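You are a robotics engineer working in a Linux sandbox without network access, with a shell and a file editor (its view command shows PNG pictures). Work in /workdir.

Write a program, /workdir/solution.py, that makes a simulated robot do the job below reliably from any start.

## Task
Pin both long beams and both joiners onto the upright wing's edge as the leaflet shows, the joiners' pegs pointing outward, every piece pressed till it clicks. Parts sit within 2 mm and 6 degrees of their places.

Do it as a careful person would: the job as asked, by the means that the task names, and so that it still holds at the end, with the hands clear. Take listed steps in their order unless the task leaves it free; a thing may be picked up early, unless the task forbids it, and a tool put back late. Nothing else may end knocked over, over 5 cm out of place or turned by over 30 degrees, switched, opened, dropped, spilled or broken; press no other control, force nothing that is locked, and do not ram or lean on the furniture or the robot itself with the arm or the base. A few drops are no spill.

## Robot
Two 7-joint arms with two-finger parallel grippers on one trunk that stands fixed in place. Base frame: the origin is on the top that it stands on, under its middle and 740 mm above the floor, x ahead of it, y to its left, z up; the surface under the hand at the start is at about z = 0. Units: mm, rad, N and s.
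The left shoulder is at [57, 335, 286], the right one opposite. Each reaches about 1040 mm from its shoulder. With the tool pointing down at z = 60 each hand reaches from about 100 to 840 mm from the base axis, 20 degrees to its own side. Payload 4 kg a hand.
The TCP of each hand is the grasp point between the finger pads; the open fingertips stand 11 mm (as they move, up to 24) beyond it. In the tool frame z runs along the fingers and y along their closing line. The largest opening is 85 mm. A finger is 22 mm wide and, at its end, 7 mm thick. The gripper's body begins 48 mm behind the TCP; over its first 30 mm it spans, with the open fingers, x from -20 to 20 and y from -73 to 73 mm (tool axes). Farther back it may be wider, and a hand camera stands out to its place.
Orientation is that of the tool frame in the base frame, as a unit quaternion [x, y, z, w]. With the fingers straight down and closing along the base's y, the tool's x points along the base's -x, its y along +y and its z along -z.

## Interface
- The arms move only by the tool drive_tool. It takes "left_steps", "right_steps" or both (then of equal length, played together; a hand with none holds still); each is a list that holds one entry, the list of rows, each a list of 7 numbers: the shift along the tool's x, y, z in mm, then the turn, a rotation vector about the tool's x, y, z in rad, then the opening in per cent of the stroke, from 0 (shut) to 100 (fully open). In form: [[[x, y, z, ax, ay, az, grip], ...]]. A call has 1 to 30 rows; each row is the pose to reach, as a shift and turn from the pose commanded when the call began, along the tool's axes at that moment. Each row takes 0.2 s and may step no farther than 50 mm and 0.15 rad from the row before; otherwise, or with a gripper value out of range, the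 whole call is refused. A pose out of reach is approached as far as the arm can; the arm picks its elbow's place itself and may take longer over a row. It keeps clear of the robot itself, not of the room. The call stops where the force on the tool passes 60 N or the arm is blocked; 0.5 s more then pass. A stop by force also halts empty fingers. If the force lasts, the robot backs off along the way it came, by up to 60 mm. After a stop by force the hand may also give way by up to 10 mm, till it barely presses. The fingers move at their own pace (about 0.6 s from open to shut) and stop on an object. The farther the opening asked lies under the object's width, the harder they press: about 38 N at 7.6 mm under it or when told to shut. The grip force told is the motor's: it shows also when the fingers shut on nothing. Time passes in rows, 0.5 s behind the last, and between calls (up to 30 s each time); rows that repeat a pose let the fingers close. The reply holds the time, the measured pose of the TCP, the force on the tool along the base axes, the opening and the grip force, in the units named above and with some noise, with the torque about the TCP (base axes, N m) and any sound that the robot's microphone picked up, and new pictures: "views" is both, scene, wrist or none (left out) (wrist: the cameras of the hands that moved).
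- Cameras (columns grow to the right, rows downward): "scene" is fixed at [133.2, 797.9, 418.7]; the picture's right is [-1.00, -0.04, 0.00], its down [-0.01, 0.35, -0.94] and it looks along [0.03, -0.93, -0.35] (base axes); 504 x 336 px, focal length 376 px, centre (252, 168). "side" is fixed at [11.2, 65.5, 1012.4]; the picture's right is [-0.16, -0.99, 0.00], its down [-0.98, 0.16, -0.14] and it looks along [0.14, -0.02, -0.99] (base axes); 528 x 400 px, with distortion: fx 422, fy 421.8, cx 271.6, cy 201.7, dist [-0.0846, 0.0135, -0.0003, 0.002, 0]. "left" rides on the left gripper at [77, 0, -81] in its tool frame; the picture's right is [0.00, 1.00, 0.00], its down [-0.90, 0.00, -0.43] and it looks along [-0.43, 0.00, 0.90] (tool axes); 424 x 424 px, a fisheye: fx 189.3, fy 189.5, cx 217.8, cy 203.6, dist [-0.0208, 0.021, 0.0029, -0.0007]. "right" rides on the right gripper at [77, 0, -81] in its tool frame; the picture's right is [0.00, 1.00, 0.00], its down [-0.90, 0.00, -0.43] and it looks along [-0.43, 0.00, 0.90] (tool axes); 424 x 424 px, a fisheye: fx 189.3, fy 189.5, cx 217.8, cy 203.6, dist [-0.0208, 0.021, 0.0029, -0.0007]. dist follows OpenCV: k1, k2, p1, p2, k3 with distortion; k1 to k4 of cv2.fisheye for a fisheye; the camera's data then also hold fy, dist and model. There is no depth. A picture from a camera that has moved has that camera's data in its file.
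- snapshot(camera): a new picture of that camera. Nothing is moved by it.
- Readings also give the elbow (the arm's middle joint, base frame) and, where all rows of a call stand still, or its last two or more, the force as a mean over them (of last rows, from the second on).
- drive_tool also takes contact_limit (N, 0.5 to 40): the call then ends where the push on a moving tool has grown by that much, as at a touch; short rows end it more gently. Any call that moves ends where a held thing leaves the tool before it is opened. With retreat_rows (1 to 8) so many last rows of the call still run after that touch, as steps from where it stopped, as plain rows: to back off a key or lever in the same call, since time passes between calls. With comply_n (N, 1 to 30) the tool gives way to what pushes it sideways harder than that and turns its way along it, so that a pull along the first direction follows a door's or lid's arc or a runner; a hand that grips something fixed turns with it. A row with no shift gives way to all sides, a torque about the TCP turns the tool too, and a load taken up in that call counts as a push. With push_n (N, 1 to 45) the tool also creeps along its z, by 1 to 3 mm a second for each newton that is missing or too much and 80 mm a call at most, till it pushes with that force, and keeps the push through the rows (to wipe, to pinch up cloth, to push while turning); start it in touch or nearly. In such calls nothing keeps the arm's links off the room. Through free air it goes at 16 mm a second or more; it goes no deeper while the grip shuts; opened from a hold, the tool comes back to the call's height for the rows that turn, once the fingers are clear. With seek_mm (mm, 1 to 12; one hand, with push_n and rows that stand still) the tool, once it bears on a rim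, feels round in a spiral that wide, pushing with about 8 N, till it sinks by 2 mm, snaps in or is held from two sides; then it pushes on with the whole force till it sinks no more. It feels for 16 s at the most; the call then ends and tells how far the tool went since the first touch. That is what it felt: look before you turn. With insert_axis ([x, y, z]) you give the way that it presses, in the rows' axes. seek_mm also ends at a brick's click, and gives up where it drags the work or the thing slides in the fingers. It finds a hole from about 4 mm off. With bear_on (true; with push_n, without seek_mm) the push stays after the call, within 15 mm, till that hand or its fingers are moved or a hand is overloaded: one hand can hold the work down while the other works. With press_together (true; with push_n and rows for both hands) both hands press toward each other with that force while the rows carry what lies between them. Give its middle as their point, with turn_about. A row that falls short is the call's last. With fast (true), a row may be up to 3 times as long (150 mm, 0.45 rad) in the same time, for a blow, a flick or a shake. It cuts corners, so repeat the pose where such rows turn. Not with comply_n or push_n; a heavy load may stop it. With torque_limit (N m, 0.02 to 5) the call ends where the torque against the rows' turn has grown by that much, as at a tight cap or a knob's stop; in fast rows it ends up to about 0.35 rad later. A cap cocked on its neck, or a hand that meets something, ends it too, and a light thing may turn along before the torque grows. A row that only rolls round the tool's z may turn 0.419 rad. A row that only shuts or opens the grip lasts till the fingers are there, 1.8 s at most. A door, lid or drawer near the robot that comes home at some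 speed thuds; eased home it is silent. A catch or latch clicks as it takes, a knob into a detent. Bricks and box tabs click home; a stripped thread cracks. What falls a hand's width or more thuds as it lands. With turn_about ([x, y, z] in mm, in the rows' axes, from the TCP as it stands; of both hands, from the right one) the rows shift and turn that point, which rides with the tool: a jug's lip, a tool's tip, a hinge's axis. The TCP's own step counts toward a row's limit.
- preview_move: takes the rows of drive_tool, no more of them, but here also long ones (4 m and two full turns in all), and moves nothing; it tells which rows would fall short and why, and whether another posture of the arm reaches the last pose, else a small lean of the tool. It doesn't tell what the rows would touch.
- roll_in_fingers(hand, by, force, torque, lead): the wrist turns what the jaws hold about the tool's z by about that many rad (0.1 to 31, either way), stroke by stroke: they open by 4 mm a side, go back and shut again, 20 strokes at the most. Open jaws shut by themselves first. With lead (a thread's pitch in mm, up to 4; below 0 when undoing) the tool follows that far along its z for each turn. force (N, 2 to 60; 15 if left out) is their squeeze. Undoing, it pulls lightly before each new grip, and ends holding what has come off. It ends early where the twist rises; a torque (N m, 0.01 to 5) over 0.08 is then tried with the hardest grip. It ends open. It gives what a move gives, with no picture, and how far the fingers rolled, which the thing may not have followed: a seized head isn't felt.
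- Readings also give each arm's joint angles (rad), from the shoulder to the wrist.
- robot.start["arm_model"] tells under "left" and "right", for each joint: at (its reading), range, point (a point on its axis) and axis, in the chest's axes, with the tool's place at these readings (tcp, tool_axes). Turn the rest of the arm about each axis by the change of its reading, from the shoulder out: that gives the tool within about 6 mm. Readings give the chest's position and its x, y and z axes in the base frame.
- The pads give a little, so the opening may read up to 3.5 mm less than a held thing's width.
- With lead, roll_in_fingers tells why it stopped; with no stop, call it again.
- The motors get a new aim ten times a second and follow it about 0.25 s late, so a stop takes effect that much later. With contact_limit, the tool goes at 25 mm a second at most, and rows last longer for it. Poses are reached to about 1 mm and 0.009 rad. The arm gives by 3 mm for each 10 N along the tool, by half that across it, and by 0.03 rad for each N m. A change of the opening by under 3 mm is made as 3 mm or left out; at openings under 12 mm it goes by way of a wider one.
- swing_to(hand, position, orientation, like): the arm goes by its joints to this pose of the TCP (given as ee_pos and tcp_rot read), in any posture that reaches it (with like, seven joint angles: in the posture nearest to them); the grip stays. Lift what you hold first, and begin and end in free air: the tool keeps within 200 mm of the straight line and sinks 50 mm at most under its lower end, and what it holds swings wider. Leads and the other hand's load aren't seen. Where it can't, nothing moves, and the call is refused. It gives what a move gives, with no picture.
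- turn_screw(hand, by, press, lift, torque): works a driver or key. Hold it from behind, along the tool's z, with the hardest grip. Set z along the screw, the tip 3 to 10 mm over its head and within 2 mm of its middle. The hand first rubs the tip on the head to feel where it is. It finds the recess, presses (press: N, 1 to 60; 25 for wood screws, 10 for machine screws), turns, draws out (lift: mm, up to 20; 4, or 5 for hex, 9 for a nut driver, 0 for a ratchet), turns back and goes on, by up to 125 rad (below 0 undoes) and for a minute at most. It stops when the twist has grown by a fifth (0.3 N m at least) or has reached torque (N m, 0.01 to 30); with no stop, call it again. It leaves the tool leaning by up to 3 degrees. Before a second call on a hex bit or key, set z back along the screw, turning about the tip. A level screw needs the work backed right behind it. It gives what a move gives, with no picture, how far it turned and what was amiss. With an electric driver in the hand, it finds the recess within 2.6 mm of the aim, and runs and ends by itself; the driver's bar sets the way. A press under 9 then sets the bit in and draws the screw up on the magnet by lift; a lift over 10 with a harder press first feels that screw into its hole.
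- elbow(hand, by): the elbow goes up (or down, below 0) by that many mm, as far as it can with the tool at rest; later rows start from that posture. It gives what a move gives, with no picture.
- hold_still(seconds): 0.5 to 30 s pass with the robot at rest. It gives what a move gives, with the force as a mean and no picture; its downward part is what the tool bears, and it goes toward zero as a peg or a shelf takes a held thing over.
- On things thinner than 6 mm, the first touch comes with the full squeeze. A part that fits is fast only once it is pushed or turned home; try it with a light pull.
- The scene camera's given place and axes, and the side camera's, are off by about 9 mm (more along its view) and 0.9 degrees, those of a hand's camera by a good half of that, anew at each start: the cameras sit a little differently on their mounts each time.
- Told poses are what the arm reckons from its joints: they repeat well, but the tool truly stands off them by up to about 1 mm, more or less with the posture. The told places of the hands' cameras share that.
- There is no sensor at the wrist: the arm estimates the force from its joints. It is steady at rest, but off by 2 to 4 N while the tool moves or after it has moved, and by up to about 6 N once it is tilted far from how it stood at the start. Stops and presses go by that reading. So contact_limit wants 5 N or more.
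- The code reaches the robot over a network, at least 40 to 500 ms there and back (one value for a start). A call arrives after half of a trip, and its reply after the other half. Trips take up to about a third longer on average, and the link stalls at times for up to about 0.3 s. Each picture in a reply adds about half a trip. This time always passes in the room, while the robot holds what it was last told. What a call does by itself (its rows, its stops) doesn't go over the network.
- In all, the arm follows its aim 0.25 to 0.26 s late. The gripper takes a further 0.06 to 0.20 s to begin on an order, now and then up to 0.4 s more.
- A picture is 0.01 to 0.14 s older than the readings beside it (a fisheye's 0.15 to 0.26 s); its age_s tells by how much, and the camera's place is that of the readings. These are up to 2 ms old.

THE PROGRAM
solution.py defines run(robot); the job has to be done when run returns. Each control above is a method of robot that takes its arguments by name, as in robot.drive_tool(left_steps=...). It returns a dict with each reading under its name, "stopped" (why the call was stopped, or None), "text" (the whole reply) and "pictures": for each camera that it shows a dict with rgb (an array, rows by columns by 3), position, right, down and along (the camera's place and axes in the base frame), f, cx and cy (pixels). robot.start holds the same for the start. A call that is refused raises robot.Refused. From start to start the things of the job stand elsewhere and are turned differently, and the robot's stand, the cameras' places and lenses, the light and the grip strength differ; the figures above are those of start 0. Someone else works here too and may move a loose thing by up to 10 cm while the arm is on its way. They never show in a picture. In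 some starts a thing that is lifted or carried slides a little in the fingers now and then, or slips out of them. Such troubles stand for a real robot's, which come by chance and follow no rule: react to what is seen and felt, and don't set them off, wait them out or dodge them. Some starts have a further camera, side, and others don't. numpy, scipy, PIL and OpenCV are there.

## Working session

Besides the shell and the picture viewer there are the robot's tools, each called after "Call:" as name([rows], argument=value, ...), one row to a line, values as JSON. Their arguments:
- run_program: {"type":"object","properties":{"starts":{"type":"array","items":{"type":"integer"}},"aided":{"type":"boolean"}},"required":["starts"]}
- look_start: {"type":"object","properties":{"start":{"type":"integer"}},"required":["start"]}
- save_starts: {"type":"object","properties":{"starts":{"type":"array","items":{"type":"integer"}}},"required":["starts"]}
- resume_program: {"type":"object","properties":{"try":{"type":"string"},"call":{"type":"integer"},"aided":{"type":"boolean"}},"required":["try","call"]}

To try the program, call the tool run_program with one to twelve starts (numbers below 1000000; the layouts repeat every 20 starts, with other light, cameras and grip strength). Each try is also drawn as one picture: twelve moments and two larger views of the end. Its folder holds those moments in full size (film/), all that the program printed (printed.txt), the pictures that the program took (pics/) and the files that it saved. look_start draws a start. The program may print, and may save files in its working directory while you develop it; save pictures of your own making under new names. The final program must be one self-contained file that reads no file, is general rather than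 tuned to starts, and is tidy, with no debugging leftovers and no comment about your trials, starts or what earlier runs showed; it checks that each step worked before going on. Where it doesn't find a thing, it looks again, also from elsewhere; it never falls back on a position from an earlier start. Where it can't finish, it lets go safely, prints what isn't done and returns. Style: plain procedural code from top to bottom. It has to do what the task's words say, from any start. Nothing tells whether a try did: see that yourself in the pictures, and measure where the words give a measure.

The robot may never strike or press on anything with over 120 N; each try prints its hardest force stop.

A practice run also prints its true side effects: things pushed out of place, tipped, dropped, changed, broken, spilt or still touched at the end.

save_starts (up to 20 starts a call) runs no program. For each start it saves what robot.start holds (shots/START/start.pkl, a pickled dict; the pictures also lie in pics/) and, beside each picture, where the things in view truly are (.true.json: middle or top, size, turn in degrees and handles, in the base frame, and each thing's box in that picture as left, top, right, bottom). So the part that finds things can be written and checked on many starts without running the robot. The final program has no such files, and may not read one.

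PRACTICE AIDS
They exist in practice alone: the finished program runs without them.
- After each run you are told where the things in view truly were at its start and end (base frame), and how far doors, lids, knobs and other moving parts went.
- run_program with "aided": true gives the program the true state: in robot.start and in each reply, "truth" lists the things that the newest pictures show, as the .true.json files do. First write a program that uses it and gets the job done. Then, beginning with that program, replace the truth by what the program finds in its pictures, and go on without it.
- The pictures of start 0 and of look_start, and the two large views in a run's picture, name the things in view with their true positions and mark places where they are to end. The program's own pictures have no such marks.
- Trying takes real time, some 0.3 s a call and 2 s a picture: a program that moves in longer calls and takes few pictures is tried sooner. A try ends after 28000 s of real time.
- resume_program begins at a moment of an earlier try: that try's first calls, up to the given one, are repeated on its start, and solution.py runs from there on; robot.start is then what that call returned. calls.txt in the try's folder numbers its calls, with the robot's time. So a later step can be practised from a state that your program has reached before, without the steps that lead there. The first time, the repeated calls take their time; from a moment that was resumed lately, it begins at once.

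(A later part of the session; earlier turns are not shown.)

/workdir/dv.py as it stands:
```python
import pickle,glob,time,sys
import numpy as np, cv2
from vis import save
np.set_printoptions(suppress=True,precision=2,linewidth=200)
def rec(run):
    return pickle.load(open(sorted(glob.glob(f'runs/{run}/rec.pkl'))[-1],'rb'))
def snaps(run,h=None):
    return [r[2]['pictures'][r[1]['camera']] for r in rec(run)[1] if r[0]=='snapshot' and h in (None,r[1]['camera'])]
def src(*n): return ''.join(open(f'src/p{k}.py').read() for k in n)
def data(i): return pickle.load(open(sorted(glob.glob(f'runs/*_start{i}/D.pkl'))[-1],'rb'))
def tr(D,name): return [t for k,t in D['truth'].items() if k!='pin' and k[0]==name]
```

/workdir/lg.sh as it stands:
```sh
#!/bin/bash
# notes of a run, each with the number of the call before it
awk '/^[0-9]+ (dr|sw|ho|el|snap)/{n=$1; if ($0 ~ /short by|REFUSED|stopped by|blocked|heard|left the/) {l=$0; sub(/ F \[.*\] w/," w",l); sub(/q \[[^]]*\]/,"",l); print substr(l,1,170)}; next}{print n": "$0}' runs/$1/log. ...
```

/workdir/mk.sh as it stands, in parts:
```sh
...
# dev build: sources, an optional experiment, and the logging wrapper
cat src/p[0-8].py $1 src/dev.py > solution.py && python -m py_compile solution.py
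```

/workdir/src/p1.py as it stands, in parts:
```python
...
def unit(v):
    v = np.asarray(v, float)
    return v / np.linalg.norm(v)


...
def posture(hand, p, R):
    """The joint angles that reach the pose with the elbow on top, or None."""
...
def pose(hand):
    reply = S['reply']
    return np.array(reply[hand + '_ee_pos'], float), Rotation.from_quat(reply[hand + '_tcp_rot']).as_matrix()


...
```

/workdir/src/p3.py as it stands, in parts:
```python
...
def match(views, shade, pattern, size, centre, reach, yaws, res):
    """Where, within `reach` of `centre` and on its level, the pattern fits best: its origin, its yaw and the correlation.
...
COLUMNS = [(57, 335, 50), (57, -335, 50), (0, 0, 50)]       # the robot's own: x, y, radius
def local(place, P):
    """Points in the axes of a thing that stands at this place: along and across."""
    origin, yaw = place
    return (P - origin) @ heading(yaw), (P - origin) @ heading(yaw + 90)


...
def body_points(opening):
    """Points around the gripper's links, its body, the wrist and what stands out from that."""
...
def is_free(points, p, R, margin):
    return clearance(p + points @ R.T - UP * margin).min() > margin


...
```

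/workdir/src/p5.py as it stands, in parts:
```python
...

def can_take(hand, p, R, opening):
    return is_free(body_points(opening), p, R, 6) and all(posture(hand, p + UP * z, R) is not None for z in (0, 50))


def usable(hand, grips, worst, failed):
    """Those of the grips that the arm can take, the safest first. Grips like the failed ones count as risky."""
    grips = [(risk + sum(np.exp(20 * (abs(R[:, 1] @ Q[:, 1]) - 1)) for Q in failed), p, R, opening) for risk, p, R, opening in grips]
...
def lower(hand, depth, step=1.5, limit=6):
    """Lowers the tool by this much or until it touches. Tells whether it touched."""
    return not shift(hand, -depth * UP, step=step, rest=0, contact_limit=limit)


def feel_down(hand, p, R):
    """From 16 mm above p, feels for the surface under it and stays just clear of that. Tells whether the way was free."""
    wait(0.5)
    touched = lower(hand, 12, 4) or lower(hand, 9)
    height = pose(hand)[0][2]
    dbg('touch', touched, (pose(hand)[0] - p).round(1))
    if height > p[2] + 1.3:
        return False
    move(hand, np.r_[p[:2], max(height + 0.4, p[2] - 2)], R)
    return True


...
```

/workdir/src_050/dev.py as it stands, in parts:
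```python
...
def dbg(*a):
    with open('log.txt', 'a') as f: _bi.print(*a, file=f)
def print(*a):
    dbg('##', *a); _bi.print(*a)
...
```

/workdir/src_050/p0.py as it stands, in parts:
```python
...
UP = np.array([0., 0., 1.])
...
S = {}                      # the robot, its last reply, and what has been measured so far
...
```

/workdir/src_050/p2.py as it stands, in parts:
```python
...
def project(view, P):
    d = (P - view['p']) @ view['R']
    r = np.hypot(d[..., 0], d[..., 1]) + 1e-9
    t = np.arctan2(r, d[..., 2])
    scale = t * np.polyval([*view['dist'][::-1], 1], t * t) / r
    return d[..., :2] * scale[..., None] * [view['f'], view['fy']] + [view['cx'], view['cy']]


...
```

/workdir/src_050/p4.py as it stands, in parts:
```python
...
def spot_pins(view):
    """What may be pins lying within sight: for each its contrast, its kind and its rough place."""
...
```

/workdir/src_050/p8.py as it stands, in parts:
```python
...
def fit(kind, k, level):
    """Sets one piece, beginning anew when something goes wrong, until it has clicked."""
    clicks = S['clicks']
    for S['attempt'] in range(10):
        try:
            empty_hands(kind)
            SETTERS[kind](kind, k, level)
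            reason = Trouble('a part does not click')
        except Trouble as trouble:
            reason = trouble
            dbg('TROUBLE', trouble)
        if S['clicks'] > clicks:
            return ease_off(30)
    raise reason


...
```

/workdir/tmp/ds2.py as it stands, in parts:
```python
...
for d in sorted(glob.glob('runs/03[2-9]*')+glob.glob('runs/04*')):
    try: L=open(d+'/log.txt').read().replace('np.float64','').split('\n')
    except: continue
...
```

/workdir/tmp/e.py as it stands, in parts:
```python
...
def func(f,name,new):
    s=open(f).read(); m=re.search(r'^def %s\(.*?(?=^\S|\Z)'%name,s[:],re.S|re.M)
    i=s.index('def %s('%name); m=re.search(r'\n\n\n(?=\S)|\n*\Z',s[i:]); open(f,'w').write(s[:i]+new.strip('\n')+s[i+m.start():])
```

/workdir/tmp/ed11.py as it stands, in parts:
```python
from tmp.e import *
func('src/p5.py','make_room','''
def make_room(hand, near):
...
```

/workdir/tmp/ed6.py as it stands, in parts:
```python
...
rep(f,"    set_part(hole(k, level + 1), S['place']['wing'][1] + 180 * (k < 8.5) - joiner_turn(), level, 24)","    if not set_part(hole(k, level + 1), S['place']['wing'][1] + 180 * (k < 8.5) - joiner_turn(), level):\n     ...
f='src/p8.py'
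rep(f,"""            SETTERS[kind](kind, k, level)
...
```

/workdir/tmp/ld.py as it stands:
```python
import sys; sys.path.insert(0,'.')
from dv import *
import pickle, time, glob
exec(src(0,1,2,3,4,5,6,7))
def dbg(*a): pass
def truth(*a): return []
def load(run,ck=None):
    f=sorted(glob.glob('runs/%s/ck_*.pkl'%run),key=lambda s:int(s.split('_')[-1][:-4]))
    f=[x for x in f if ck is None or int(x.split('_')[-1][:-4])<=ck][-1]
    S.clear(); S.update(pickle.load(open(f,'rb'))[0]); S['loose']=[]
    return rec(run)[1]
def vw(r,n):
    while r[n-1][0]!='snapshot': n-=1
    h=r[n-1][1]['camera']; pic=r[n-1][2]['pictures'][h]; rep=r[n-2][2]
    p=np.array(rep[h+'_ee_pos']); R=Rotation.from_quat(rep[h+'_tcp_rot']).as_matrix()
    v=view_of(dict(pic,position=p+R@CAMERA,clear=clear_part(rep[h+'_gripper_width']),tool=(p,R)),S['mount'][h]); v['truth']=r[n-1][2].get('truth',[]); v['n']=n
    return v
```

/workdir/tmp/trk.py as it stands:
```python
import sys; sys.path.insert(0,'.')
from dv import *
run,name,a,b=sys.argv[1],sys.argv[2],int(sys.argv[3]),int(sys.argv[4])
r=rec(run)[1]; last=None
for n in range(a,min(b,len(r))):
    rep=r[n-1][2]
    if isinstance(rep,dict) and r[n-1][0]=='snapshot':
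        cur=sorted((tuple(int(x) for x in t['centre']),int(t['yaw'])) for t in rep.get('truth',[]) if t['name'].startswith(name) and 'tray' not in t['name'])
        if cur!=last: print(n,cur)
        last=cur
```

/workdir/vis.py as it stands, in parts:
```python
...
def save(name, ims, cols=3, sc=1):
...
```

```bash
cd /workdir; cat > tmp/t_e.py <<'EOF'
exec(open('tmp/ld.py').read())
seen=set(); rows=[]
for run in ('051_start28','050_start25'):
  r=rec(run)[1]
  for n,(name,kw,rep) in enumerate(r,1):
    if isinstance(rep,dict) and 'right_ee_pos' in rep and name=='drive_tool' and 'right_steps' in kw:
        p=np.array(rep['right_ee_pos']); R=Rotation.from_quat(rep['right_tcp_rot']).as_matrix(); d=p-[57,335,0]; D=np.hypot(*d[:2])
        if D<105 and p[2]<70:
            u=unit(d*[1,1,0]); key=(round(D/3),round(R[:,2]@u,1),round(R[:,0]@u,1),'meet' in rep['text'])
            if key not in seen:
                seen.add(key); rows.append((round(D),key[3],run[:3],n,round(p[2]),(u@R).round(2).tolist(),round(rep['right_gripper_width'])))
for x in sorted(rows)[:34]: print(*x)
print([l for l in rec('051_start28')[1][17][2]['text'].split('\n') if 'meet' in l])
EOF
python tmp/t_e.py
```

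```text
78 False 051 1148 23 [-0.44, 0.64, -0.63] 0
82 True 051 1119 41 [-0.41, 0.7, -0.58] 0
83 True 051 1115 46 [-0.43, 0.65, -0.63] 0
84 False 051 911 66 [0.37, -0.62, -0.69] 0
84 True 051 908 44 [0.38, -0.62, -0.69] 0
85 False 051 54 65 [-0.5, 0.52, -0.69] 0
85 False 051 907 45 [-0.0, -0.72, -0.69] 0
85 False 051 1114 49 [-0.44, 0.63, -0.64] 0
85 True 051 56 65 [-0.51, 0.51, -0.69] 0
85 True 051 1080 64 [0.45, -0.57, -0.69] 0
86 True 051 32 48 [-0.5, 0.5, -0.7] 0
88 False 051 30 47 [-0.49, 0.51, -0.71] 0
88 False 051 45 65 [-0.57, 0.13, -0.81] 0
88 False 051 328 65 [0.58, 0.23, -0.78] 0
88 False 051 902 66 [0.68, 0.02, -0.73] 0
88 False 051 1118 48 [-0.44, 0.65, -0.62] 0
88 True 051 42 46 [-0.57, 0.13, -0.81] 0
88 True 051 1131 45 [-0.55, 0.27, -0.79] 0
89 False 051 22 48 [-0.56, 0.18, -0.81] 0
89 False 051 46 65 [0.59, 0.23, -0.78] 0
89 False 051 47 66 [-0.37, -0.57, -0.74] 0
89 True 051 23 48 [-0.56, 0.19, -0.81] 0
90 False 051 48 65 [-0.49, 0.52, -0.7] 0
90 True 051 3947 50 [-0.54, 0.49, -0.69] 0
91 False 051 895 49 [-0.53, 0.39, -0.75] 20
91 True 051 285 48 [-0.52, 0.4, -0.75] 20
92 False 051 17 48 [-0.52, 0.41, -0.75] 20
92 False 051 296 48 [-0.57, 0.15, -0.81] 23
92 True 051 18 48 [-0.52, 0.41, -0.75] 20
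92 True 051 20 48 [-0.52, 0.4, -0.75] 20
96 False 051 1084 40 [-0.51, 0.44, -0.74] 0
96 False 051 1090 48 [-0.53, 0.37, -0.76] 0
98 False 051 1082 53 [0.15, 0.68, -0.72] 0
100 False 050 223 42 [-0.38, -0.87, -0.32] 31
["right hand out of reach, approached as far as the arm can: row 1 (row 1: the arm would meet the robot's body; short by 15.0 mm and 0.0 rad)"]
```

```bash
cd /workdir; cat > tmp/ed12.py <<'EOF'
from tmp.e import *
func('src/p5.py','can_take','''
def can_take(hand, p, R, opening):
    """Whether the arm reaches this pose with the hand clear of everything. It keeps well off the robot's own columns."""
    return (all(np.hypot(p[0] - x, p[1] - y) > radius + 38 for x, y, radius in COLUMNS) and is_free(body_points(opening), p, R, 6)
            and all(posture(hand, p + UP * z, R) is not None for z in (0, 50)))
''')
rep('src/p5.py','''    touched = lower(hand, 12, 4) or lower(hand, 9)
    height = pose(hand)[0][2]
    dbg('touch', touched, (pose(hand)[0] - p).round(1))
''','''    if not lower(hand, 12, 4):
        lower(hand, 9)
    height = pose(hand)[0][2]
    dbg('touch', (pose(hand)[0] - p).round(1))
''')
rep('src/p8.py','''        except Trouble as trouble:
            reason = trouble''','''        except (Trouble, S['robot'].Refused) as trouble:
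            reason = trouble''')
EOF
python -c "exec(open('tmp/ed12.py').read())"
cat > mkfinal.py <<'EOF'
import ast, re, glob, collections
text = ''.join(open(f).read() for f in sorted(glob.glob('src/p[0-8].py')))
text = ''.join(l for l in text.splitlines(True) if not re.match(r'\s*(dbg|dbg_truth|ck)\(', l))
text = re.sub(r'\n{4,}', '\n\n\n', text).rstrip('\n') + '\n'
tree = ast.parse(text)
loads = collections.Counter(n.id for n in ast.walk(tree) if isinstance(n, ast.Name) and isinstance(n.ctx, ast.Load))
top = set()
for n in tree.body:
    names = [n.name] if isinstance(n, (ast.FunctionDef, ast.ClassDef)) else [t.id for t in getattr(n, 'targets', []) if isinstance(t, ast.Name)] + [a.asname or a.name for a in getattr(n, 'names', [])]
    top |= set(names)
    for x in names:
        if not loads[x] and x != 'run': print('unused', x)
    if isinstance(n, ast.FunctionDef):
        st = {m.id for m in ast.walk(n) if isinstance(m, ast.Name) and isinstance(m.ctx, ast.Store)} | {a.arg for a in n.args.args}
        ld = {m.id for m in ast.walk(n) if isinstance(m, ast.Name) and isinstance(m.ctx, ast.Load)}
        if st - ld - {'_'}: print('unused in', n.name, st - ld - {'_'})
import builtins
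bound = {m.id for m in ast.walk(tree) if isinstance(m, ast.Name) and isinstance(m.ctx, ast.Store)} | {m.arg for m in ast.walk(tree) if isinstance(m, ast.arg)} | {m.name for m in ast.walk(tree) if isinstance(m, (ast.FunctionDef, ast.ExceptHandler))}
print('undefined', [x for x in loads if x not in top | bound and not hasattr(builtins, x)])
open('final.py', 'w').write(text)
print(len(text.splitlines()), 'lines; longest', max(map(len, text.splitlines())))
EOF
python mkfinal.py; ./mk.sh
```

```text
unused in match {'P'}
unused in take_pin {'attempt'}
unused in take_part {'attempt'}
undefined []
1718 lines; longest 160
```

Call:
run_program(starts=[400,402,405,406,408,409,410,412,413,416,417,423], aided=true)

```text
start 400: the program ran to its end; ended at 1583 s after 864 calls; force stops 0; side effects: none; picture: runs/052_start400/film.png
truly, at the start (base frame, mm): long pin middle [204.0, 258.0, 8.0], turned -167.0 degrees; long pin middle [282.0, 265.0, 3.0], turned 53.0 degrees; short pin middle [250.0, 198.0, 8.0], turned -28.0 degrees; short pin middle [286.0, 149.0, 7.0], turned 9.0 degrees; short pin middle [167.0, 239.0, 8.0], turned 142.0 degrees; short pin middle [208.0, 314.0, 3.0], turned -134.0 degrees; long beam middle [227.0, -260.0, 16.0], turned -90.0 degrees; long beam middle [267.0, -260.0, 16.0], turned -90.0 degrees; wing leaflet middle [485.0, -117.0, 133.0], turned -104.0 degrees; upright wing middle [200.0, -10.0, 58.0], turned -90.0 degrees; slotted holder middle [200.0, -10.0, 19.0], turned -90.0 degrees; pin tray middle [210.0, 221.0, 10.0], turned -81.0 degrees
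truly, at the end (base frame, mm): long beam middle [200.0, -18.0, 114.0], turned -90.0 degrees; long beam middle [200.0, 6.0, 106.0], turned -90.0 degrees; joiner middle [200.0, 66.0, 114.0], turned 90.0 degrees
All ten pieces have clicked home.

start 402: the program ran to its end; ended at 2646 s after 1391 calls; force stops 0; side effects: wing joiner0 is still touched; picture: runs/052_start402/film.png
truly, at the start (base frame, mm): long pin middle [234.0, 75.0, 3.0], turned -52.0 degrees; long pin middle [268.0, 208.0, 8.0], turned 30.0 degrees; short pin middle [184.0, 294.0, 3.0], turned 4.0 degrees; short pin middle [162.0, 88.0, 3.0], turned 138.0 degrees; long beam middle [227.0, -310.0, 16.0], turned -90.0 degrees; long beam middle [267.0, -310.0, 16.0], turned -90.0 degrees; joiner middle [190.0, -276.0, 16.0], turned -90.0 degrees; joiner middle [190.0, -346.0, 16.0], turned -90.0 degrees; wing leaflet middle [462.0, -38.0, 133.0], turned -83.0 degrees; upright wing middle [200.0, -60.0, 58.0], turned -90.0 degrees; pin tray middle [220.0, 180.0, 10.0], turned -90.0 degrees; beam tray middle [230.0, -310.0, 7.0], turned -90.0 degrees; slotted holder middle [200.0, -60.0, 19.0], turned -90.0 degrees
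truly, at the end (base frame, mm): long beam middle [200.0, -68.0, 114.0], turned -90.0 degrees; long beam middle [200.0, -44.0, 106.0], turned -90.0 degrees; joiner middle [688.0, 240.0, 436.0], turned -29.0 degrees
Stopped, since there is no room to lay a part down. Not done: the left joiner.
The hands are not clear, since there is no room to lay a part down.

start 405: the program ran to its end; ended at 1957 s after 1053 calls; force stops 0; side effects: none; picture: runs/052_start405/film.png
truly, at the start (base frame, mm): long pin middle [149.0, 219.0, 3.0], turned 166.0 degrees; long pin middle [265.0, 202.0, 8.0], turned 3.0 degrees; short pin middle [178.0, 243.0, 8.0], turned -176.0 degrees; short pin middle [298.0, 187.0, 3.0], turned -112.0 degrees; short pin middle [149.0, 141.0, 3.0], turned 180.0 degrees; long beam middle [224.0, -339.0, 16.0], turned -100.0 degrees; long beam middle [264.0, -346.0, 16.0], turned -100.0 degrees; joiner middle [194.0, -300.0, 16.0], turned -99.0 degrees; joiner middle [182.0, -369.0, 16.0], turned -99.0 degrees; wing leaflet middle [527.0, -59.0, 133.0], turned -88.0 degrees; beam tray middle [228.0, -340.0, 7.0], turned -99.0 degrees; upright wing middle [200.0, -60.0, 58.0], turned -90.0 degrees; pin tray middle [221.0, 193.0, 10.0], turned -91.0 degrees; slotted holder middle [200.0, -60.0, 19.0], turned -90.0 degrees
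truly, at the end (base frame, mm): long beam middle [200.0, -44.0, 106.0], turned -90.0 degrees; long beam middle [200.0, -68.0, 114.0], turned -90.0 degrees; joiner middle [200.0, 16.0, 114.0], turned 89.0 degrees; beam tray middle [228.0, -340.0, 7.0], turned -99.0 degrees
All ten pieces have clicked home.

start 406: the program ran to its end; ended at 1675 s after 858 calls; force stops 0; side effects: none; picture: runs/052_start406/film.png
truly, at the start (base frame, mm): long pin middle [365.0, 314.0, 3.0], turned 156.0 degrees; long pin middle [222.0, 184.0, 3.0], turned -79.0 degrees; long beam middle [276.0, -210.0, 16.0], turned -90.0 degrees; long beam middle [316.0, -210.0, 16.0], turned -90.0 degrees; joiner middle [240.0, -176.0, 16.0], turned -90.0 degrees; joiner middle [240.0, -246.0, 16.0], turned -90.0 degrees; wing leaflet middle [547.0, -11.0, 133.0], turned -86.0 degrees; pin tray middle [270.0, 280.0, 10.0], turned -90.0 degrees; upright wing middle [250.0, 40.0, 58.0], turned -90.0 degrees; slotted holder middle [250.0, 40.0, 19.0], turned -90.0 degrees; beam tray middle [280.0, -210.0, 7.0], turned -90.0 degrees
truly, at the end (base frame, mm): long pin middle [250.0, 112.0, 106.0], turned -169.0 degrees; long pin middle [250.0, -24.0, 106.0], turned -131.0 degrees; long beam middle [250.0, 32.0, 114.0], turned -90.0 degrees; long beam middle [250.0, 56.0, 106.0], turned -90.0 degrees; joiner middle [250.0, 116.0, 114.0], turned 92.0 degrees; joiner middle [250.0, -28.0, 106.0], turned -90.0 degrees
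All ten pieces have clicked home.

start 408: the program ran to its end; ended at 1556 s after 867 calls; force stops 0; side effects: none; picture: runs/052_start408/film.png
truly, at the start (base frame, mm): long pin middle [273.0, 269.0, 8.0], turned 106.0 degrees; long pin middle [318.0, 343.0, 10.0], turned -125.0 degrees; short pin middle [183.0, 302.0, 3.0], turned 120.0 degrees; short pin middle [177.0, 153.0, 3.0], turned -153.0 degrees; long beam middle [277.0, -210.0, 16.0], turned -90.0 degrees; long beam middle [317.0, -210.0, 16.0], turned -90.0 degrees; joiner middle [240.0, -176.0, 16.0], turned -90.0 degrees; wing leaflet middle [509.0, 165.0, 133.0], turned -88.0 degrees; upright wing middle [250.0, 40.0, 58.0], turned -90.0 degrees; pin tray middle [275.0, 283.0, 10.0], turned -82.0 degrees; slotted holder middle [250.0, 40.0, 19.0], turned -90.0 degrees; beam tray middle [280.0, -210.0, 7.0], turned -90.0 degrees
truly, at the end (base frame, mm): long beam middle [250.0, 56.0, 106.0], turned -90.0 degrees; long beam middle [250.0, 32.0, 114.0], turned -90.0 degrees; joiner middle [250.0, 116.0, 114.0], turned 91.0 degrees
All ten pieces have clicked home.

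start 409: the program ran to its end; ended at 1596 s after 901 calls; force stops 0; side effects: none; picture: runs/052_start409/film.png
truly, at the start (base frame, mm): long pin middle [289.0, 287.0, 3.0], turned 52.0 degrees; long pin middle [203.0, 274.0, 3.0], turned 146.0 degrees; long beam middle [277.0, -310.0, 16.0], turned -90.0 degrees; long beam middle [317.0, -310.0, 16.0], turned -90.0 degrees; joiner middle [240.0, -276.0, 16.0], turned -90.0 degrees; joiner middle [240.0, -346.0, 16.0], turned -90.0 degrees; wing leaflet middle [515.0, -104.0, 133.0], turned -101.0 degrees; upright wing middle [250.0, -60.0, 58.0], turned -90.0 degrees; pin tray middle [270.0, 180.0, 10.0], turned -90.0 degrees; slotted holder middle [250.0, -60.0, 19.0], turned -90.0 degrees; beam tray middle [280.0, -310.0, 7.0], turned -90.0 degrees
truly, at the end (base frame, mm): long beam middle [250.0, -68.0, 114.0], turned -90.0 degrees; long beam middle [250.0, -44.0, 106.0], turned -90.0 degrees; joiner middle [250.0, 17.0, 114.0], turned 90.0 degrees; beam tray middle [280.0, -310.0, 7.0], turned -90.0 degrees
All ten pieces have clicked home.

start 410: the program ran to its end; ended at 1479 s after 847 calls; force stops 0; side effects: none; picture: runs/052_start410/film.png
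truly, at the start (base frame, mm): long pin middle [181.0, 281.0, 8.0], turned 180.0 degrees; long pin middle [148.0, 309.0, 3.0], turned 169.0 degrees; short pin middle [221.0, 220.0, 8.0], turned 63.0 degrees; short pin middle [318.0, 335.0, 3.0], turned 73.0 degrees; short pin middle [292.0, 269.0, 3.0], turned -109.0 degrees; short pin middle [220.0, 283.0, 8.0], turned -99.0 degrees; long beam middle [226.0, -210.0, 16.0], turned -90.0 degrees; long beam middle [266.0, -210.0, 16.0], turned -90.0 degrees; joiner middle [190.0, -176.0, 16.0], turned -90.0 degrees; joiner middle [190.0, -246.0, 16.0], turned -90.0 degrees; wing leaflet middle [487.0, 94.0, 133.0], turned -73.0 degrees; upright wing middle [200.0, 40.0, 58.0], turned -90.0 degrees; slotted holder middle [200.0, 40.0, 19.0], turned -90.0 degrees; beam tray middle [230.0, -210.0, 7.0], turned -90.0 degrees; pin tray middle [223.0, 270.0, 10.0], turned -92.0 degrees
truly, at the end (base frame, mm): long pin middle [200.0, -24.0, 106.0], turned 71.0 degrees; long pin middle [200.0, 112.0, 105.0], turned -43.0 degrees; short pin middle [200.0, 64.0, 102.0], turned 76.0 degrees; short pin middle [200.0, 0.0, 110.0], turned 168.0 degrees; short pin middle [200.0, 24.0, 102.0], turned -50.0 degrees; short pin middle [200.0, 88.0, 110.0], turned -72.0 degrees; long beam middle [200.0, 32.0, 114.0], turned -90.0 degrees; long beam middle [200.0, 56.0, 106.0], turned -90.0 degrees; joiner middle [200.0, 116.0, 114.0], turned 94.0 degrees
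All ten pieces have clicked home.

start 412: the program ran to its end; ended at 1683 s after 901 calls; force stops 0; side effects: none; picture: runs/052_start412/film.png
truly, at the start (base frame, mm): long pin middle [312.0, 132.0, 8.0], turned 120.0 degrees; long pin middle [342.0, 152.0, 3.0], turned 9.0 degrees; short pin middle [208.0, 91.0, 3.0], turned 37.0 degrees; short pin middle [274.0, 256.0, 8.0], turned -93.0 degrees; short pin middle [226.0, 193.0, 8.0], turned -158.0 degrees; long beam middle [283.0, -335.0, 16.0], turned -107.0 degrees; long beam middle [321.0, -346.0, 16.0], turned -107.0 degrees; joiner middle [257.0, -292.0, 16.0], turned -106.0 degrees; joiner middle [237.0, -360.0, 16.0], turned -106.0 degrees; wing leaflet middle [544.0, -83.0, 133.0], turned -94.0 degrees; pin tray middle [270.0, 180.0, 10.0], turned -90.0 degrees; upright wing middle [250.0, -60.0, 58.0], turned -90.0 degrees; beam tray middle [286.0, -336.0, 7.0], turned -106.0 degrees; slotted holder middle [250.0, -60.0, 19.0], turned -90.0 degrees
truly, at the end (base frame, mm): long pin middle [250.0, -124.0, 106.0], turned -139.0 degrees; long pin middle [250.0, 12.0, 106.0], turned 79.0 degrees; long beam middle [250.0, -68.0, 114.0], turned -90.0 degrees; long beam middle [250.0, -44.0, 106.0], turned -90.0 degrees; joiner middle [250.0, 17.0, 114.0], turned 90.0 degrees; joiner middle [250.0, -128.0, 106.0], turned -89.0 degrees; beam tray middle [286.0, -336.0, 7.0], turned -106.0 degrees
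All ten pieces have clicked home.

start 413: the program ran to its end; ended at 6581 s after 3680 calls; force stops 0; side effects: none; picture: runs/052_start413/film.png
truly, at the start (base frame, mm): long beam middle [276.0, -310.0, 16.0], turned -90.0 degrees; long beam middle [316.0, -310.0, 16.0], turned -90.0 degrees; wing leaflet middle [521.0, -189.0, 133.0], turned -85.0 degrees; upright wing middle [250.0, -60.0, 58.0], turned -90.0 degrees; slotted holder middle [250.0, -60.0, 19.0], turned -90.0 degrees; pin tray middle [269.0, 191.0, 10.0], turned -97.0 degrees; beam tray middle [280.0, -310.0, 7.0], turned -90.0 degrees
truly, at the end (base frame, mm): long beam middle [277.0, -314.0, 16.0], turned -90.0 degrees; long beam middle [230.0, -44.0, 106.0], turned -91.0 degrees; joiner middle [241.0, -351.0, 16.0], turned -89.0 degrees; beam tray middle [281.0, -314.0, 7.0], turned -89.0 degrees
Stopped, since no short pin is to be found. Not done: the right short pin in the lower beam, the upper beam, the left joiner.

start 416: the program ran to its end; ended at 1493 s after 852 calls; force stops 0; side effects: none; picture: runs/052_start416/film.png
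truly, at the start (base frame, mm): long pin middle [295.0, 236.0, 3.0], turned 28.0 degrees; long pin middle [261.0, 262.0, 8.0], turned -21.0 degrees; short pin middle [151.0, 142.0, 3.0], turned -68.0 degrees; long beam middle [226.0, -260.0, 16.0], turned -90.0 degrees; long beam middle [266.0, -260.0, 16.0], turned -90.0 degrees; joiner middle [190.0, -226.0, 16.0], turned -90.0 degrees; joiner middle [190.0, -296.0, 16.0], turned -90.0 degrees; wing leaflet middle [460.0, -129.0, 133.0], turned -81.0 degrees; upright wing middle [200.0, -10.0, 58.0], turned -90.0 degrees; pin tray middle [220.0, 230.0, 10.0], turned -90.0 degrees; slotted holder middle [200.0, -10.0, 19.0], turned -90.0 degrees; beam tray middle [230.0, -260.0, 7.0], turned -90.0 degrees
truly, at the end (base frame, mm): long beam middle [200.0, -18.0, 114.0], turned -90.0 degrees; long beam middle [200.0, 6.0, 106.0], turned -90.0 degrees; joiner middle [200.0, 66.0, 114.0], turned 90.0 degrees
All ten pieces have clicked home.

start 417: the program ran to its end; ended at 1884 s after 985 calls; force stops 0; side effects: none; picture: runs/052_start417/film.png
truly, at the start (base frame, mm): long pin middle [226.0, 257.0, 8.0], turned 156.0 degrees; long pin middle [196.0, 231.0, 3.0], turned 133.0 degrees; short pin middle [216.0, 133.0, 3.0], turned -103.0 degrees; short pin middle [200.0, 329.0, 3.0], turned 60.0 degrees; short pin middle [232.0, 293.0, 8.0], turned 22.0 degrees; long beam middle [277.0, -279.0, 16.0], turned -98.0 degrees; long beam middle [317.0, -284.0, 16.0], turned -98.0 degrees; joiner middle [245.0, -241.0, 16.0], turned -97.0 degrees; joiner middle [236.0, -310.0, 16.0], turned -97.0 degrees; wing leaflet middle [524.0, 103.0, 133.0], turned -73.0 degrees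; pin tray middle [270.0, 230.0, 10.0], turned -90.0 degrees; upright wing middle [250.0, -10.0, 58.0], turned -90.0 degrees; slotted holder middle [250.0, -10.0, 19.0], turned -90.0 degrees; beam tray middle [281.0, -279.0, 7.0], turned -97.0 degrees
truly, at the end (base frame, mm): long beam middle [250.0, -18.0, 114.0], turned -90.0 degrees; long beam middle [250.0, 6.0, 106.0], turned -90.0 degrees; joiner middle [250.0, 67.0, 114.0], turned 91.0 degrees
All ten pieces have clicked home.

start 423: the program ran to its end; ended at 1711 s after 952 calls; force stops 0; side effects: none; picture: runs/052_start423/film.png
truly, at the start (base frame, mm): long pin middle [248.0, 108.0, 8.0], turned -67.0 degrees; long pin middle [223.0, 204.0, 8.0], turned -21.0 degrees; long beam middle [275.0, -307.0, 16.0], turned -93.0 degrees; long beam middle [315.0, -309.0, 16.0], turned -93.0 degrees; joiner middle [240.0, -272.0, 16.0], turned -93.0 degrees; joiner middle [237.0, -341.0, 16.0], turned -93.0 degrees; wing leaflet middle [534.0, 0.0, 133.0], turned -73.0 degrees; upright wing middle [250.0, -60.0, 58.0], turned -90.0 degrees; pin tray middle [270.0, 180.0, 10.0], turned -90.0 degrees; beam tray middle [279.0, -307.0, 7.0], turned -93.0 degrees; slotted holder middle [250.0, -60.0, 19.0], turned -90.0 degrees
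truly, at the end (base frame, mm): long pin middle [250.0, -125.0, 106.0], turned -102.0 degrees; long pin middle [250.0, 11.0, 106.0], turned 130.0 degrees; long beam middle [250.0, -68.0, 114.0], turned -90.0 degrees; long beam middle [250.0, -44.0, 106.0], turned -90.0 degrees; joiner middle [250.0, 16.0, 114.0], turned 88.0 degrees; joiner middle [250.0, -129.0, 106.0], turned -93.0 degrees; beam tray middle [279.0, -307.0, 7.0], turned -93.0 degrees
All ten pieces have clicked home.
```

```bash
cd /workdir; n=$(grep -n "CK ===== the left joiner" runs/052_start402/log.txt | cut -d: -f1); tail -n +$n runs/052_start402/log.txt | grep -v " ho[RL] \| snap \|^fits\|^blue" | cut -c1-230 | sed 's/np.float64//g; s/  */ /g' | head -48
```

```text
CK ===== the left joiner 1006
1007 drL 1928 3 [194.6, -32.7, 187.0] F [1.9, -2.6, -0.1] w 14.8 q 
1010 drL 1932 4 [194.1, 47.5, 187.3] F [-0.7, -1.5, -2.4] w 14.8 q 
edge [ 0.1 -0.1 0. ] [199.4 -55.4 118. ] -90.0 0.77 0.76 0.76
1013 drL 1939 10 [205.3, -239.2, 152.5] F [0.6, -1.1, -1.2] w 14.8 q [1.1, 0.8, -0.4, 1.2, 0.3, 1.2, -0.2] 
beam tray (array([ 229.5791674, -309.1265565, 9. ]), (-90.1)) 0.92 [('beam tray', [230.0, -310.0, 7.0], -90.0, 0)]
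rough [ 189.6 -271.3 20. ] -90.0 0.05
1016 drL 1944 5 [162.0, -197.1, 58.1] F [1.3, -0.4, -0.5] w 14.8 q 
1019 drL 1948 3 [206.6, -196.4, 57.8] F [0.9, -1.2, 0.4] w 14.8 q 
joiner [ 189.3 -271.3 20. ] -90.6 0 0.15 up 0.2 [('joiner', [190.0, -276.0, 16.0], -90.0, 0)]
grip risk 0.00 side -91 pitch 0 open 16 [ 189.3 -271.3 37.8]
1022 drL 1952 4 [188.9, -271.3, 68.0] F [0.4, 0.4, -1.7] w 14.8 q 
1023 drL 1953 2 [189.1, -271.4, 53.7] F [1.1, -1.2, -1.6] w 14.8 q 
1025 drL 1956 6 [189.3, -271.9, 38.2] F [0.1, -2.3, -0.2] w 14.8 q {'contact_limit': 6} 
1027 drL 1959 4 [189.3, -271.8, 38.2] F [0.0, -2.3, -0.2] w 7.2 q 
1028 drL 1961 5 [189.3, -271.3, 68.4] F [0.8, -1.9, -1.9] w 7.2 q 
width 7.2
held l joiner [ 4.8 0.2 22.2] -90.0 1
joiner turn [12.5 -0.3 -4. ] -1.5 0.9 [1]
1031 drL 1964 3 [189.0, -270.9, 152.9] F [-0.7, -1.7, -2.2] w 7.2 q 
1032 drL 1966 18 [191.8, -186.0, 153.8] F [0.9, -0.9, -1.9] w 0.0 q [1.0, 0.8, -0.7, 1.4, 0.5, 1.1, 0.8] heard: thud|stopped in row 8 (left hand): the held thing left the tool; the commanded pose is now the measured one
TROUBLE a part has slipped from the fingers
1033 drL 1969 9 [194.4, -32.1, 187.3] F [0.7, -1.3, -1.0] w 0.0 q [0.8, 0.4, -0.5, 1.9, 0.2, 0.9, 0.1] 
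1036 drL 1972 4 [194.1, 47.0, 187.0] F [-0.6, -0.4, -0.5] w 0.0 q 
edge [-0.1 0. 0. ] [199.3 -55.4 118. ] -90.0 0.73 0.73 0.73
1039 drL 1979 10 [205.1, -238.1, 152.8] F [0.4, -1.4, 0.6] w 16.0 q [1.1, 0.8, -0.4, 1.2, 0.3, 1.2, -0.2] 
beam tray (array([ 229.5791674, -309.1265565, 9. ]), (-90.1)) 0.92 [('beam tray', [230.0, -310.0, 7.0], -90.0, 0)]
rough [ 214.5 -186.8 8. ] -70.0 0.02
1042 drL 1985 8 [135.9, -180.7, 65.2] F [0.2, -2.4, -2.1] w 16.0 q [1.3, 0.8, -0.1, 1.6, 0.1, 0.8, -1.1] 
1043 drL 1986 2 [135.1, -179.8, 57.7] F [-0.3, -0.4, -1.7] w 16.0 q 
1046 drL 1990 4 [135.0, -179.8, 152.4] F [0.4, 0.8, -1.8] w 16.0 q 
1047 drL 1993 15 [275.7, -140.8, 151.7] F [-0.2, -0.4, -2.7] w 16.0 q [0.8, 0.7, -0.6, 1.5, 0.4, 1.1, 0.8] 
1048 drL 1995 4 [275.2, -140.4, 58.2] F [0.2, -2.5, 0.0] w 16.0 q 
joiner [ 213.5 -187.5 8. ] -63.2 0 0.16 up 0.32 [('joiner', [216.0, -191.0, 4.0], -60.0, 169)]
grip risk 0.11 side -73 pitch -10 open 17 [ 217.2 -197.7 26.2]
1051 drL 2004 3 [274.6, -140.8, 110.4] F [1.4, -1.5, -0.8] w 16.0 q 
1052 drL 2007 9 [217.3, -199.9, 110.3] F [0.5, -0.2, 0.1] w 16.0 q [1.1, 0.9, -0.3, 1.1, 0.2, 1.3, -0.2] 
1053 drL 2008 3 [217.2, -200.4, 56.7] F [0.5, -1.3, 0.4] w 16.0 q 
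1054 drL 2009 2 [218.0, -197.6, 42.4] F [-0.4, -0.2, 1.6] w 16.0 q 
1056 drL 2011 3 [217.4, -197.5, 30.3] F [1.3, -0.4, 1.1] w 16.0 q {'contact_limit': 6} 
1057 drL 2014 6 [217.7, -197.7, 25.6] F [-0.1, -1.4, 0.0] w 16.0 q {'contact_limit': 6} stopped in row 6 (left hand): the force on the tool changed by as much as was asked; the commanded pose now lies on the row's line, as far a
touch [ 0.5 -0. -0.6]
1058 drL 2015 2 [216.7, -197.4, 25.5] F [-0.7, -0.6, 0.1] w 16.0 q 
1059 drL 2016 4 [216.7, -197.4, 25.5] F [-0.2, -1.1, -0.2] w 7.6 q 
1060 drL 2018 5 [217.8, -199.8, 56.9] F [1.2, -0.4, 0.1] w 7.6 q 
width 7.6
1061 drL 2020 7 [297.9, -169.4, 66.5] F [-0.4, 0.8, 0.1] w 7.6 q [1.0, 0.9, -0.4, 1.3, 0.5, 1.2, 0.5] 
1063 drL 2023 4 [298.0, -168.5, 45.5] F [-0.3, -1.4, 0.9] w 7.6 q {'contact_limit': 6} 
```

```bash
cd /workdir; ./lg.sh 052_start413 | grep "slid\|TROUBLE\|CK\|heard\|left the" | cut -c1-130 | head -40;  python tmp/trk.py 052_start413 "short pin" 500 1500 | sed 's/, ((2[0-9]*, -*[0-9]*, 1[01][02]), [-0-9]*)//g; s/((2[0-9]*, -*[0-9]*, 1[01][02]), [-0-9]*),* *//g' | awk '{n=$1; $1=""; if(!($0 in s)){s[$0]=1; print n,$0}}' | cut -c1-120| tail -14
```

```text
66: CK ===== the left long pin 66
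165 drL 300 2 [249.7,10.7,131.6] w 4.7 q heard: snap
168: CK ===== the right long pin 168
231 swR 415 0 [326.2,-7.4,328.2] w 0 heard: thud|stopped (right hand): the held thing left the tool; the commanded pose is now the
231: TROUBLE a part has slipped from the fingers
323 drL 575 2 [249.9,-125.1,132.1] w 4.7 q heard: snap
326: CK ===== the short pin left of the notch 326
427 drL 783 2 [249.7,-36.4,128.6] w 4.3 q heard: snap
430: CK ===== the short pin right of the notch 430
481 drR 880 4 [390.5,195.7,150] w 0 q heard: thud|stopped in row 4 (right hand): the held thing left the tool; the commanded pose 
481: TROUBLE a part has slipped from the fingers
577 drL 1053 2 [249.7,-78.9,128.1] w 4.7 q heard: snap
580: CK ===== the lower beam 580
618 drL 1126 2 [250.5,-20,127.9] w 7.2 q heard: snap
621: CK ===== the right joiner 621
660 drL 1187 2 [250.1,-124.9,127.8] w 7.2 q heard: snap
663: CK ===== the left short pin in the lower beam 663
713 drL 1298 21 [265.3,65.6,171] w 0 heard: thud|stopped in row 10 (left hand): the held thing left the tool; the commanded pose i
713: TROUBLE a part has slipped from the fingers
809 drL 1483 2 [249.7,-12.4,136.7] w 4.7 q heard: snap
812: CK ===== the right short pin in the lower beam 812
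953: TROUBLE no short pin is to be found
1331: TROUBLE no short pin is to be found
1602: slid (array([229.26099058,-56.0006275 ,102. ]),(-90)) [6.8 2.9 0.4]
1603: TROUBLE no short pin is to be found
1949: TROUBLE no short pin is to be found
2185: TROUBLE no short pin is to be found
2529: TROUBLE no short pin is to be found
2774: TROUBLE no short pin is to be found
3077: TROUBLE no short pin is to be found
3338: TROUBLE no short pin is to be found
3677: TROUBLE no short pin is to be found
558  [((253, -15, 142), -102)]
562  [((253, 65, 141), -102)]
583  []
670  [((194, 230, 3), -70), ((448, -3, 6), -21)]
704  [((304, 241, 131), 60)]
707  [((293, 241, 137), 60)]
720  [((448, -3, 6), -21)]
724  [((269, 81, 3), -149)]
751  [((369, 140, 3), -144), ((448, -3, 6), -21)]
754  [((369, 140, 3), -144)]
784  [((302, 240, 132), 21)]
787  [((292, 240, 137), 21)]
794  [((252, -7, 148), 109)]
798  [((253, 74, 149), 109)]
```

```bash
cd /workdir; ./lg.sh 052_start402 | awk -F'[: ]' '$1>=1060' | grep -v "fits\|blue\|tray\|edge" | cut -c1-190 | head -30; grep -n "^1[0-9][0-9][0-9] \(dr\|sw\)" runs/052_start402/log.txt | awk '{if ($0 ~ /\[6[0-9][0-9]\./) print}' | head -3 | cut -c1-200
```

```text
1060: width 7.6
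1067: laid [ 300. -165. 1.]
1070: rough [ 302. -158. 8.] -110 0.11
1076: joiner [ 302.4 -158. 8. ] -110 0 0.16 up 0.25 [(J[302,-162,4],-110,169)]
1076: grip risk 0.00 side -110 pitch -10 open 16 [ 303. -156.4 27.3]
1083: width 7.2
1085: held l joiner [10.4 -0.6 22.2] -110 169
1085: joiner turn [12.7 -0.3 -4. ] -1.5 0.95 [0]
1090: down (0,0) [ 0.4 -0.3 0.8] [-0.5 -2.8 0.6] 7.2
1106: pushed -12.8 [-0.3 -1.8 -0.9] [ 1.1 2.8 30.9] 7.2
1107: elbow 77 [ 0.3 0.7 -1.3 2. 0.8 1.1 2.7]
1108: reseat -0.08 [ 0.5 0.5 -0.9 2. 0.5 0.9 3. ] [ 0.1 0.6 0. 2. -0. 0.6 -1.6] True
1122: laid [450. 300. 1.]
1134: rough [ 264.5 -333.6 46. ] -10 -0.22
1134: rough [ 267.5 -334.6 46. ] 0 -0.17
1137: rough [ 234. -265.7 46. ] -180 -0.19
1137: rough [ 233. -265.7 46. ] -180 -0.16
1140: rough [ 209.5 -262.3 46. ] -110 -0.26
1140: rough [ 239.5 -322.3 46. ] -170 -0.22
1143: rough [ 215.2 -278.3 46. ] -100 -0.18
1143: rough [ 213.2 -346.3 46. ] 90 -0.2
1146: rough [ 207.5 -250.8 46. ] -10 -0.21
1146: rough [ 217.5 -252.8 46. ] -180 -0.13
1149: rough [ 215.5 -253.9 46. ] -110 -0.22
1149: rough [ 246.5 -252.9 46. ] -180 -0.17
1152: rough [180.2 39.2 46. ] -270 -0.33
1152: rough [187.2 47.2 46. ] -180 -0.29
1155: rough [211.2 52.6 16. ] -200 -0.35
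1155: rough [219.2 46.6 46. ] -10 -0.28
1158: rough [178. 58.9 46. ] -270 -0.41
1849:1390 swL 2646 0 [671.9, 244.9, 451.6] F [-11.3, 2.3, -8.7] w 16.0 q [-0.4, 0.3, -0.9, 1.5, -2.1, -0.8, 1.0]  
```

```bash
cd /workdir; ./lg.sh 052_start413 | grep "pin short \[4[3-6]\|leaflet" | cut -c1-120 | head -8; cat > tmp/t_f.py <<'EOF'
exec(open('tmp/ld.py').read())
r=load('052_start413'); m=np.array([448,-3,6.]); print(S['place']['leaflet'], local(S['place']['leaflet'],m))
c=[]
for n in range(812,1600):
    if r[n-1][0]=='snapshot':
        v=vw(r,n)
        if any(np.linalg.norm(t['centre']-m)<5 for t in v['truth']): c.append((round(np.linalg.norm(v['p']-m)),n))
c.sort(); print(c[:8]); ims=[]
for d,n in c[:3]:
    v=vw(r,n); im=v['rgb'].copy(); q=project(v,m); cv2.circle(im,tuple(map(int,q)),22,(255,0,0),1); ims.append(im)
    print(n,v['p'].round(),[(round(a,2),k,p.round()) for a,k,p in spot_pins(v) if np.linalg.norm(p-m)<30])
save('tmp/a.png',ims,3)
EOF
python tmp/t_f.py
```

```text
841: pin short [448.8 -3.7 5. ] [0. 0. 1.] 0 []
1000: pin short [448.9 -3.7 5. ] [0. 0. 1.] 0 []
1367: pin short [449.3 -4.1 5. ] [0. 0. 1.] 0 []
1645: pin short [448.5 -2.5 5. ] [0. 0. 1.] 0 []
1978: pin short [448.4 -2.9 5. ] [0. 0. 1.] 0 []
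2234: pin short [448.4 -2.4 5. ] [0. 0. 1.] 0 []
2559: pin short [448.5 -2.7 5. ] [0. 0. 1.] 0 []
2806: pin short [449.1 -3.5 5. ] [0. 0. 1.] 0 []
(array([ 423., -198.,    6.]), np.float64(-85.0)) (np.float64(-192.07907255919892), np.float64(41.900237288086984))
[(220, 1489), (252, 1139), (287, 1361), (288, 835), (288, 994), (288, 1478), (289, 1163), (307, 852)]
1489 [288.  71. 137.] []
1139 [250.  86. 136.] []
1361 [340. 141. 230.] [(np.float32(0.75), 'short', array([449.,  -4.,   5.]))]
```

View /workdir/tmp/a.png

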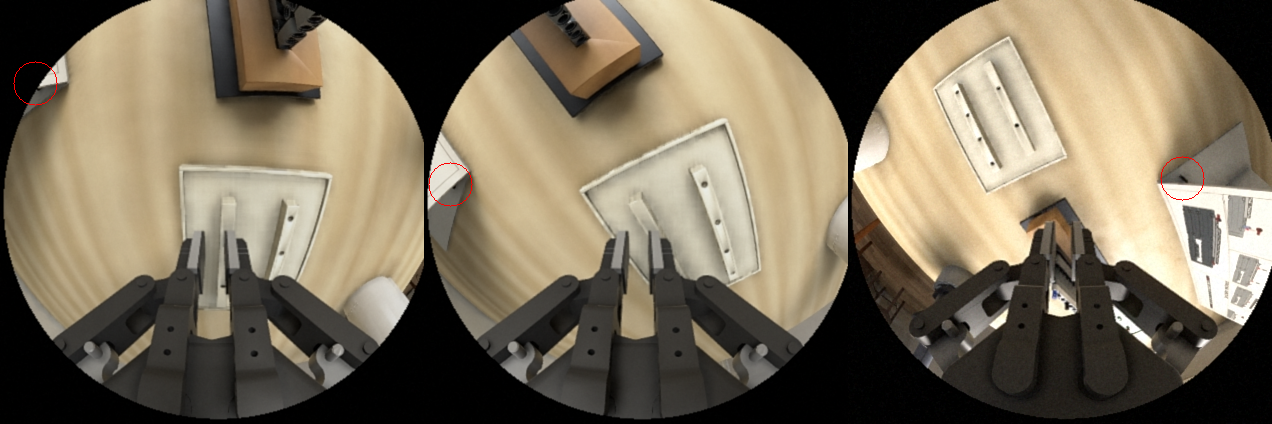

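```bash
cd /workdir; awk '$1>=1085 && $1<=1123' runs/052_start402/log.txt | grep -v " ho[RL] \| snap " | cut -c1-140 | sed -n '1,6p;20,34p'; ./lg.sh 052_start402 | awk -F'[: ]' '$1>=1158' | grep -v "fits\|blue\|tray\|edge\|rough" | cut -c1-190 | head -24
```

```text
1086 drL 2057 3 [303.5, -156.4, 110.5] F [0.1, -2.2, -0.6] w 7.2 q   
1087 drL 2062 22 [200.3, 7.9, 160.0] F [-0.4, -0.5, -1.5] w 7.2 q [0.3, 0.7, -1.3, 2.0, 0.8, 1.1, 2.7]  
1088 drL 2063 2 [198.8, 7.6, 148.1] F [-0.6, -0.2, 1.3] w 7.2 q   
1090 drL 2067 8 [199.7, 7.2, 136.8] F [-0.5, -2.8, 0.6] w 7.2 q [0.3, 0.7, -1.3, 2.0, 0.8, 1.0, 2.7] {'contact_limit': 6} 
1091 drL 2068 2 [199.8, 6.9, 136.1] F [-1.1, -2.1, 0.9] w 7.2 q   
1092 drL 2069 2 [199.9, 6.9, 136.0] F [-1.2, -1.7, 2.8] w 7.2 q   
1106 drL 2084 2 [199.0, 5.7, 135.1] F [1.1, 2.8, 30.9] w 7.2 q   
1107 drL 2086 6 [199.5, 7.5, 148.0] F [-1.8, 0.6, -1.9] w 7.2 q   
1108 elL 2088 0 [199.3, 7.4, 148.6] F [0.6, -1.2, -0.2] w 7.2 q [0.5, 0.5, -0.9, 2.0, 0.5, 0.9, 3.0]  left hand out of reach, approached as 
1109 drL 2089 2 [199.2, 7.4, 148.3] F [0.6, -1.3, -0.2] w 7.2 q   
1110 drL 2090 2 [199.2, 7.0, 152.2] F [1.2, -1.3, -1.7] w 7.2 q   
1111 drL 2095 18 [199.3, 7.6, 232.0] F [1.2, -0.7, -0.9] w 7.2 q [0.8, 0.2, -0.5, 1.9, 0.1, 1.1, 1.0]  
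1112 drL 2099 18 [199.7, 7.8, 311.3] F [0.7, 0.4, -3.0] w 7.2 q [1.0, 0.1, -0.2, 1.7, 0.0, 1.3, -1.3]  
1113 drL 2102 12 [199.8, 7.5, 359.9] F [1.3, 0.6, -2.2] w 7.2 q [1.0, 0.1, -0.1, 1.6, 0.0, 1.5, -2.7]  
1114 swL 2106 0 [357.5, 78.5, 316.7] F [1.0, -2.7, -1.0] w 7.2 q [0.7, 0.2, -0.0, 1.6, 0.0, 1.3, -1.6]  
1115 drL 2109 10 [450.2, 300.0, 152.7] F [-0.3, -1.1, 0.2] w 7.2 q [0.3, 0.4, 0.2, 1.9, -0.1, 0.8, -1.5]  
1116 drL 2111 4 [449.5, 299.9, 66.6] F [0.1, -0.5, -0.2] w 7.2 q   
1118 drL 2113 4 [450.0, 300.0, 46.5] F [0.3, -0.1, 0.0] w 7.2 q  {'contact_limit': 6} 
1119 drL 2117 18 [450.1, 299.9, 26.6] F [0.4, -1.6, 1.2] w 7.2 q [0.2, 0.7, 0.2, 2.0, -0.2, 0.5, -1.4] {'contact_limit': 6} stopped in row 1
1120 drL 2118 2 [450.4, 300.0, 27.5] F [1.0, -1.9, -2.1] w 7.2 q   
1121 drL 2120 4 [450.3, 300.0, 27.5] F [0.9, -1.9, -2.1] w 13.2 q   
1167: joiner [449.1 304.9 16. ] -267.4 0 -0.01 up 0.79 [(J[451,311,4],90,169)]
1167: joiner [448.8 305.2 16. ] -270.6 0 0.01 side 0.77 [(J[451,311,4],90,169)]
1174: joiner [450.2 306.4 8. ] -269.2 0 0.15 up 0.33 [(J[451,311,4],90,169)]
1174: grip risk 0.20 side 1 pitch 0 open 23 [457.6 310.7 25.8]
1181: width 16
1188: laid [465. 315. 1.]
1188: reseat -0.23 [-1.2 1.1 -0.7 2.5 1. -0.6 0.7] [-0.1 0.3 0. 2.1 0. 0.8 0.8] False
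1188: low swing 210
1199: joiner [461.1 323.6 8. ] -152.4 0 -0.09 up 1.07 [(J[457,322,3],40,90)]
1199: joiner [453.6 319.5 8. ] -320 0 0.09 side 1.26 [(J[457,322,3],40,90)]
1208: joiner [452.9 318.7 8. ] -320 0 -0.06 up 1.17 [(J[457,322,3],40,90)]
1208: joiner [453.2 319. 8. ] -320 0 0.11 side 1.12 [(J[457,322,3],40,90)]
1208: grip risk 0.00 side 130 pitch 0 open 23 [451.6 327.4 25.8]
1215: width 16
1215: reseat -0.23 [ 0.4 0.6 0.5 2. -0.6 0.6 -1.7] [0.8 0.9 0. 2.3 1.5 1. 3. ] True
1215: low swing 150
1228: laid [450. 330. 1.]
1228: reseat -0.3 [ 0.6 0.9 -0.2 2.3 1.5 1.2 3. ] [ 0.2 0.3 0. 2. -0. 0.8 -1. ] False
1228: low swing 210
1229 drL 2339 5 [434.4,314.8,105.3] w 21.6 q left hand out of reach,approached as far as the arm can: row 2 (row 2: joint 6,7 at its end (1 is at the shoulder); sho
1230 drL 2340 2 [434.3,314.9,107.4] w 21.6 q left hand out of reach,approached as far as the arm can: row 1 (row 1: joint 6,7 at its end (1 is at the shoulder); sho
1244: joiner [439.6 323.2 8. ] -40 0 0.14 up 0.24 [(J[444,321,4],-37,169)]
1244: grip risk 0.00 side -40 pitch -10 open 16 [438.3 324.3 27.3]
1251: width 7.6
```

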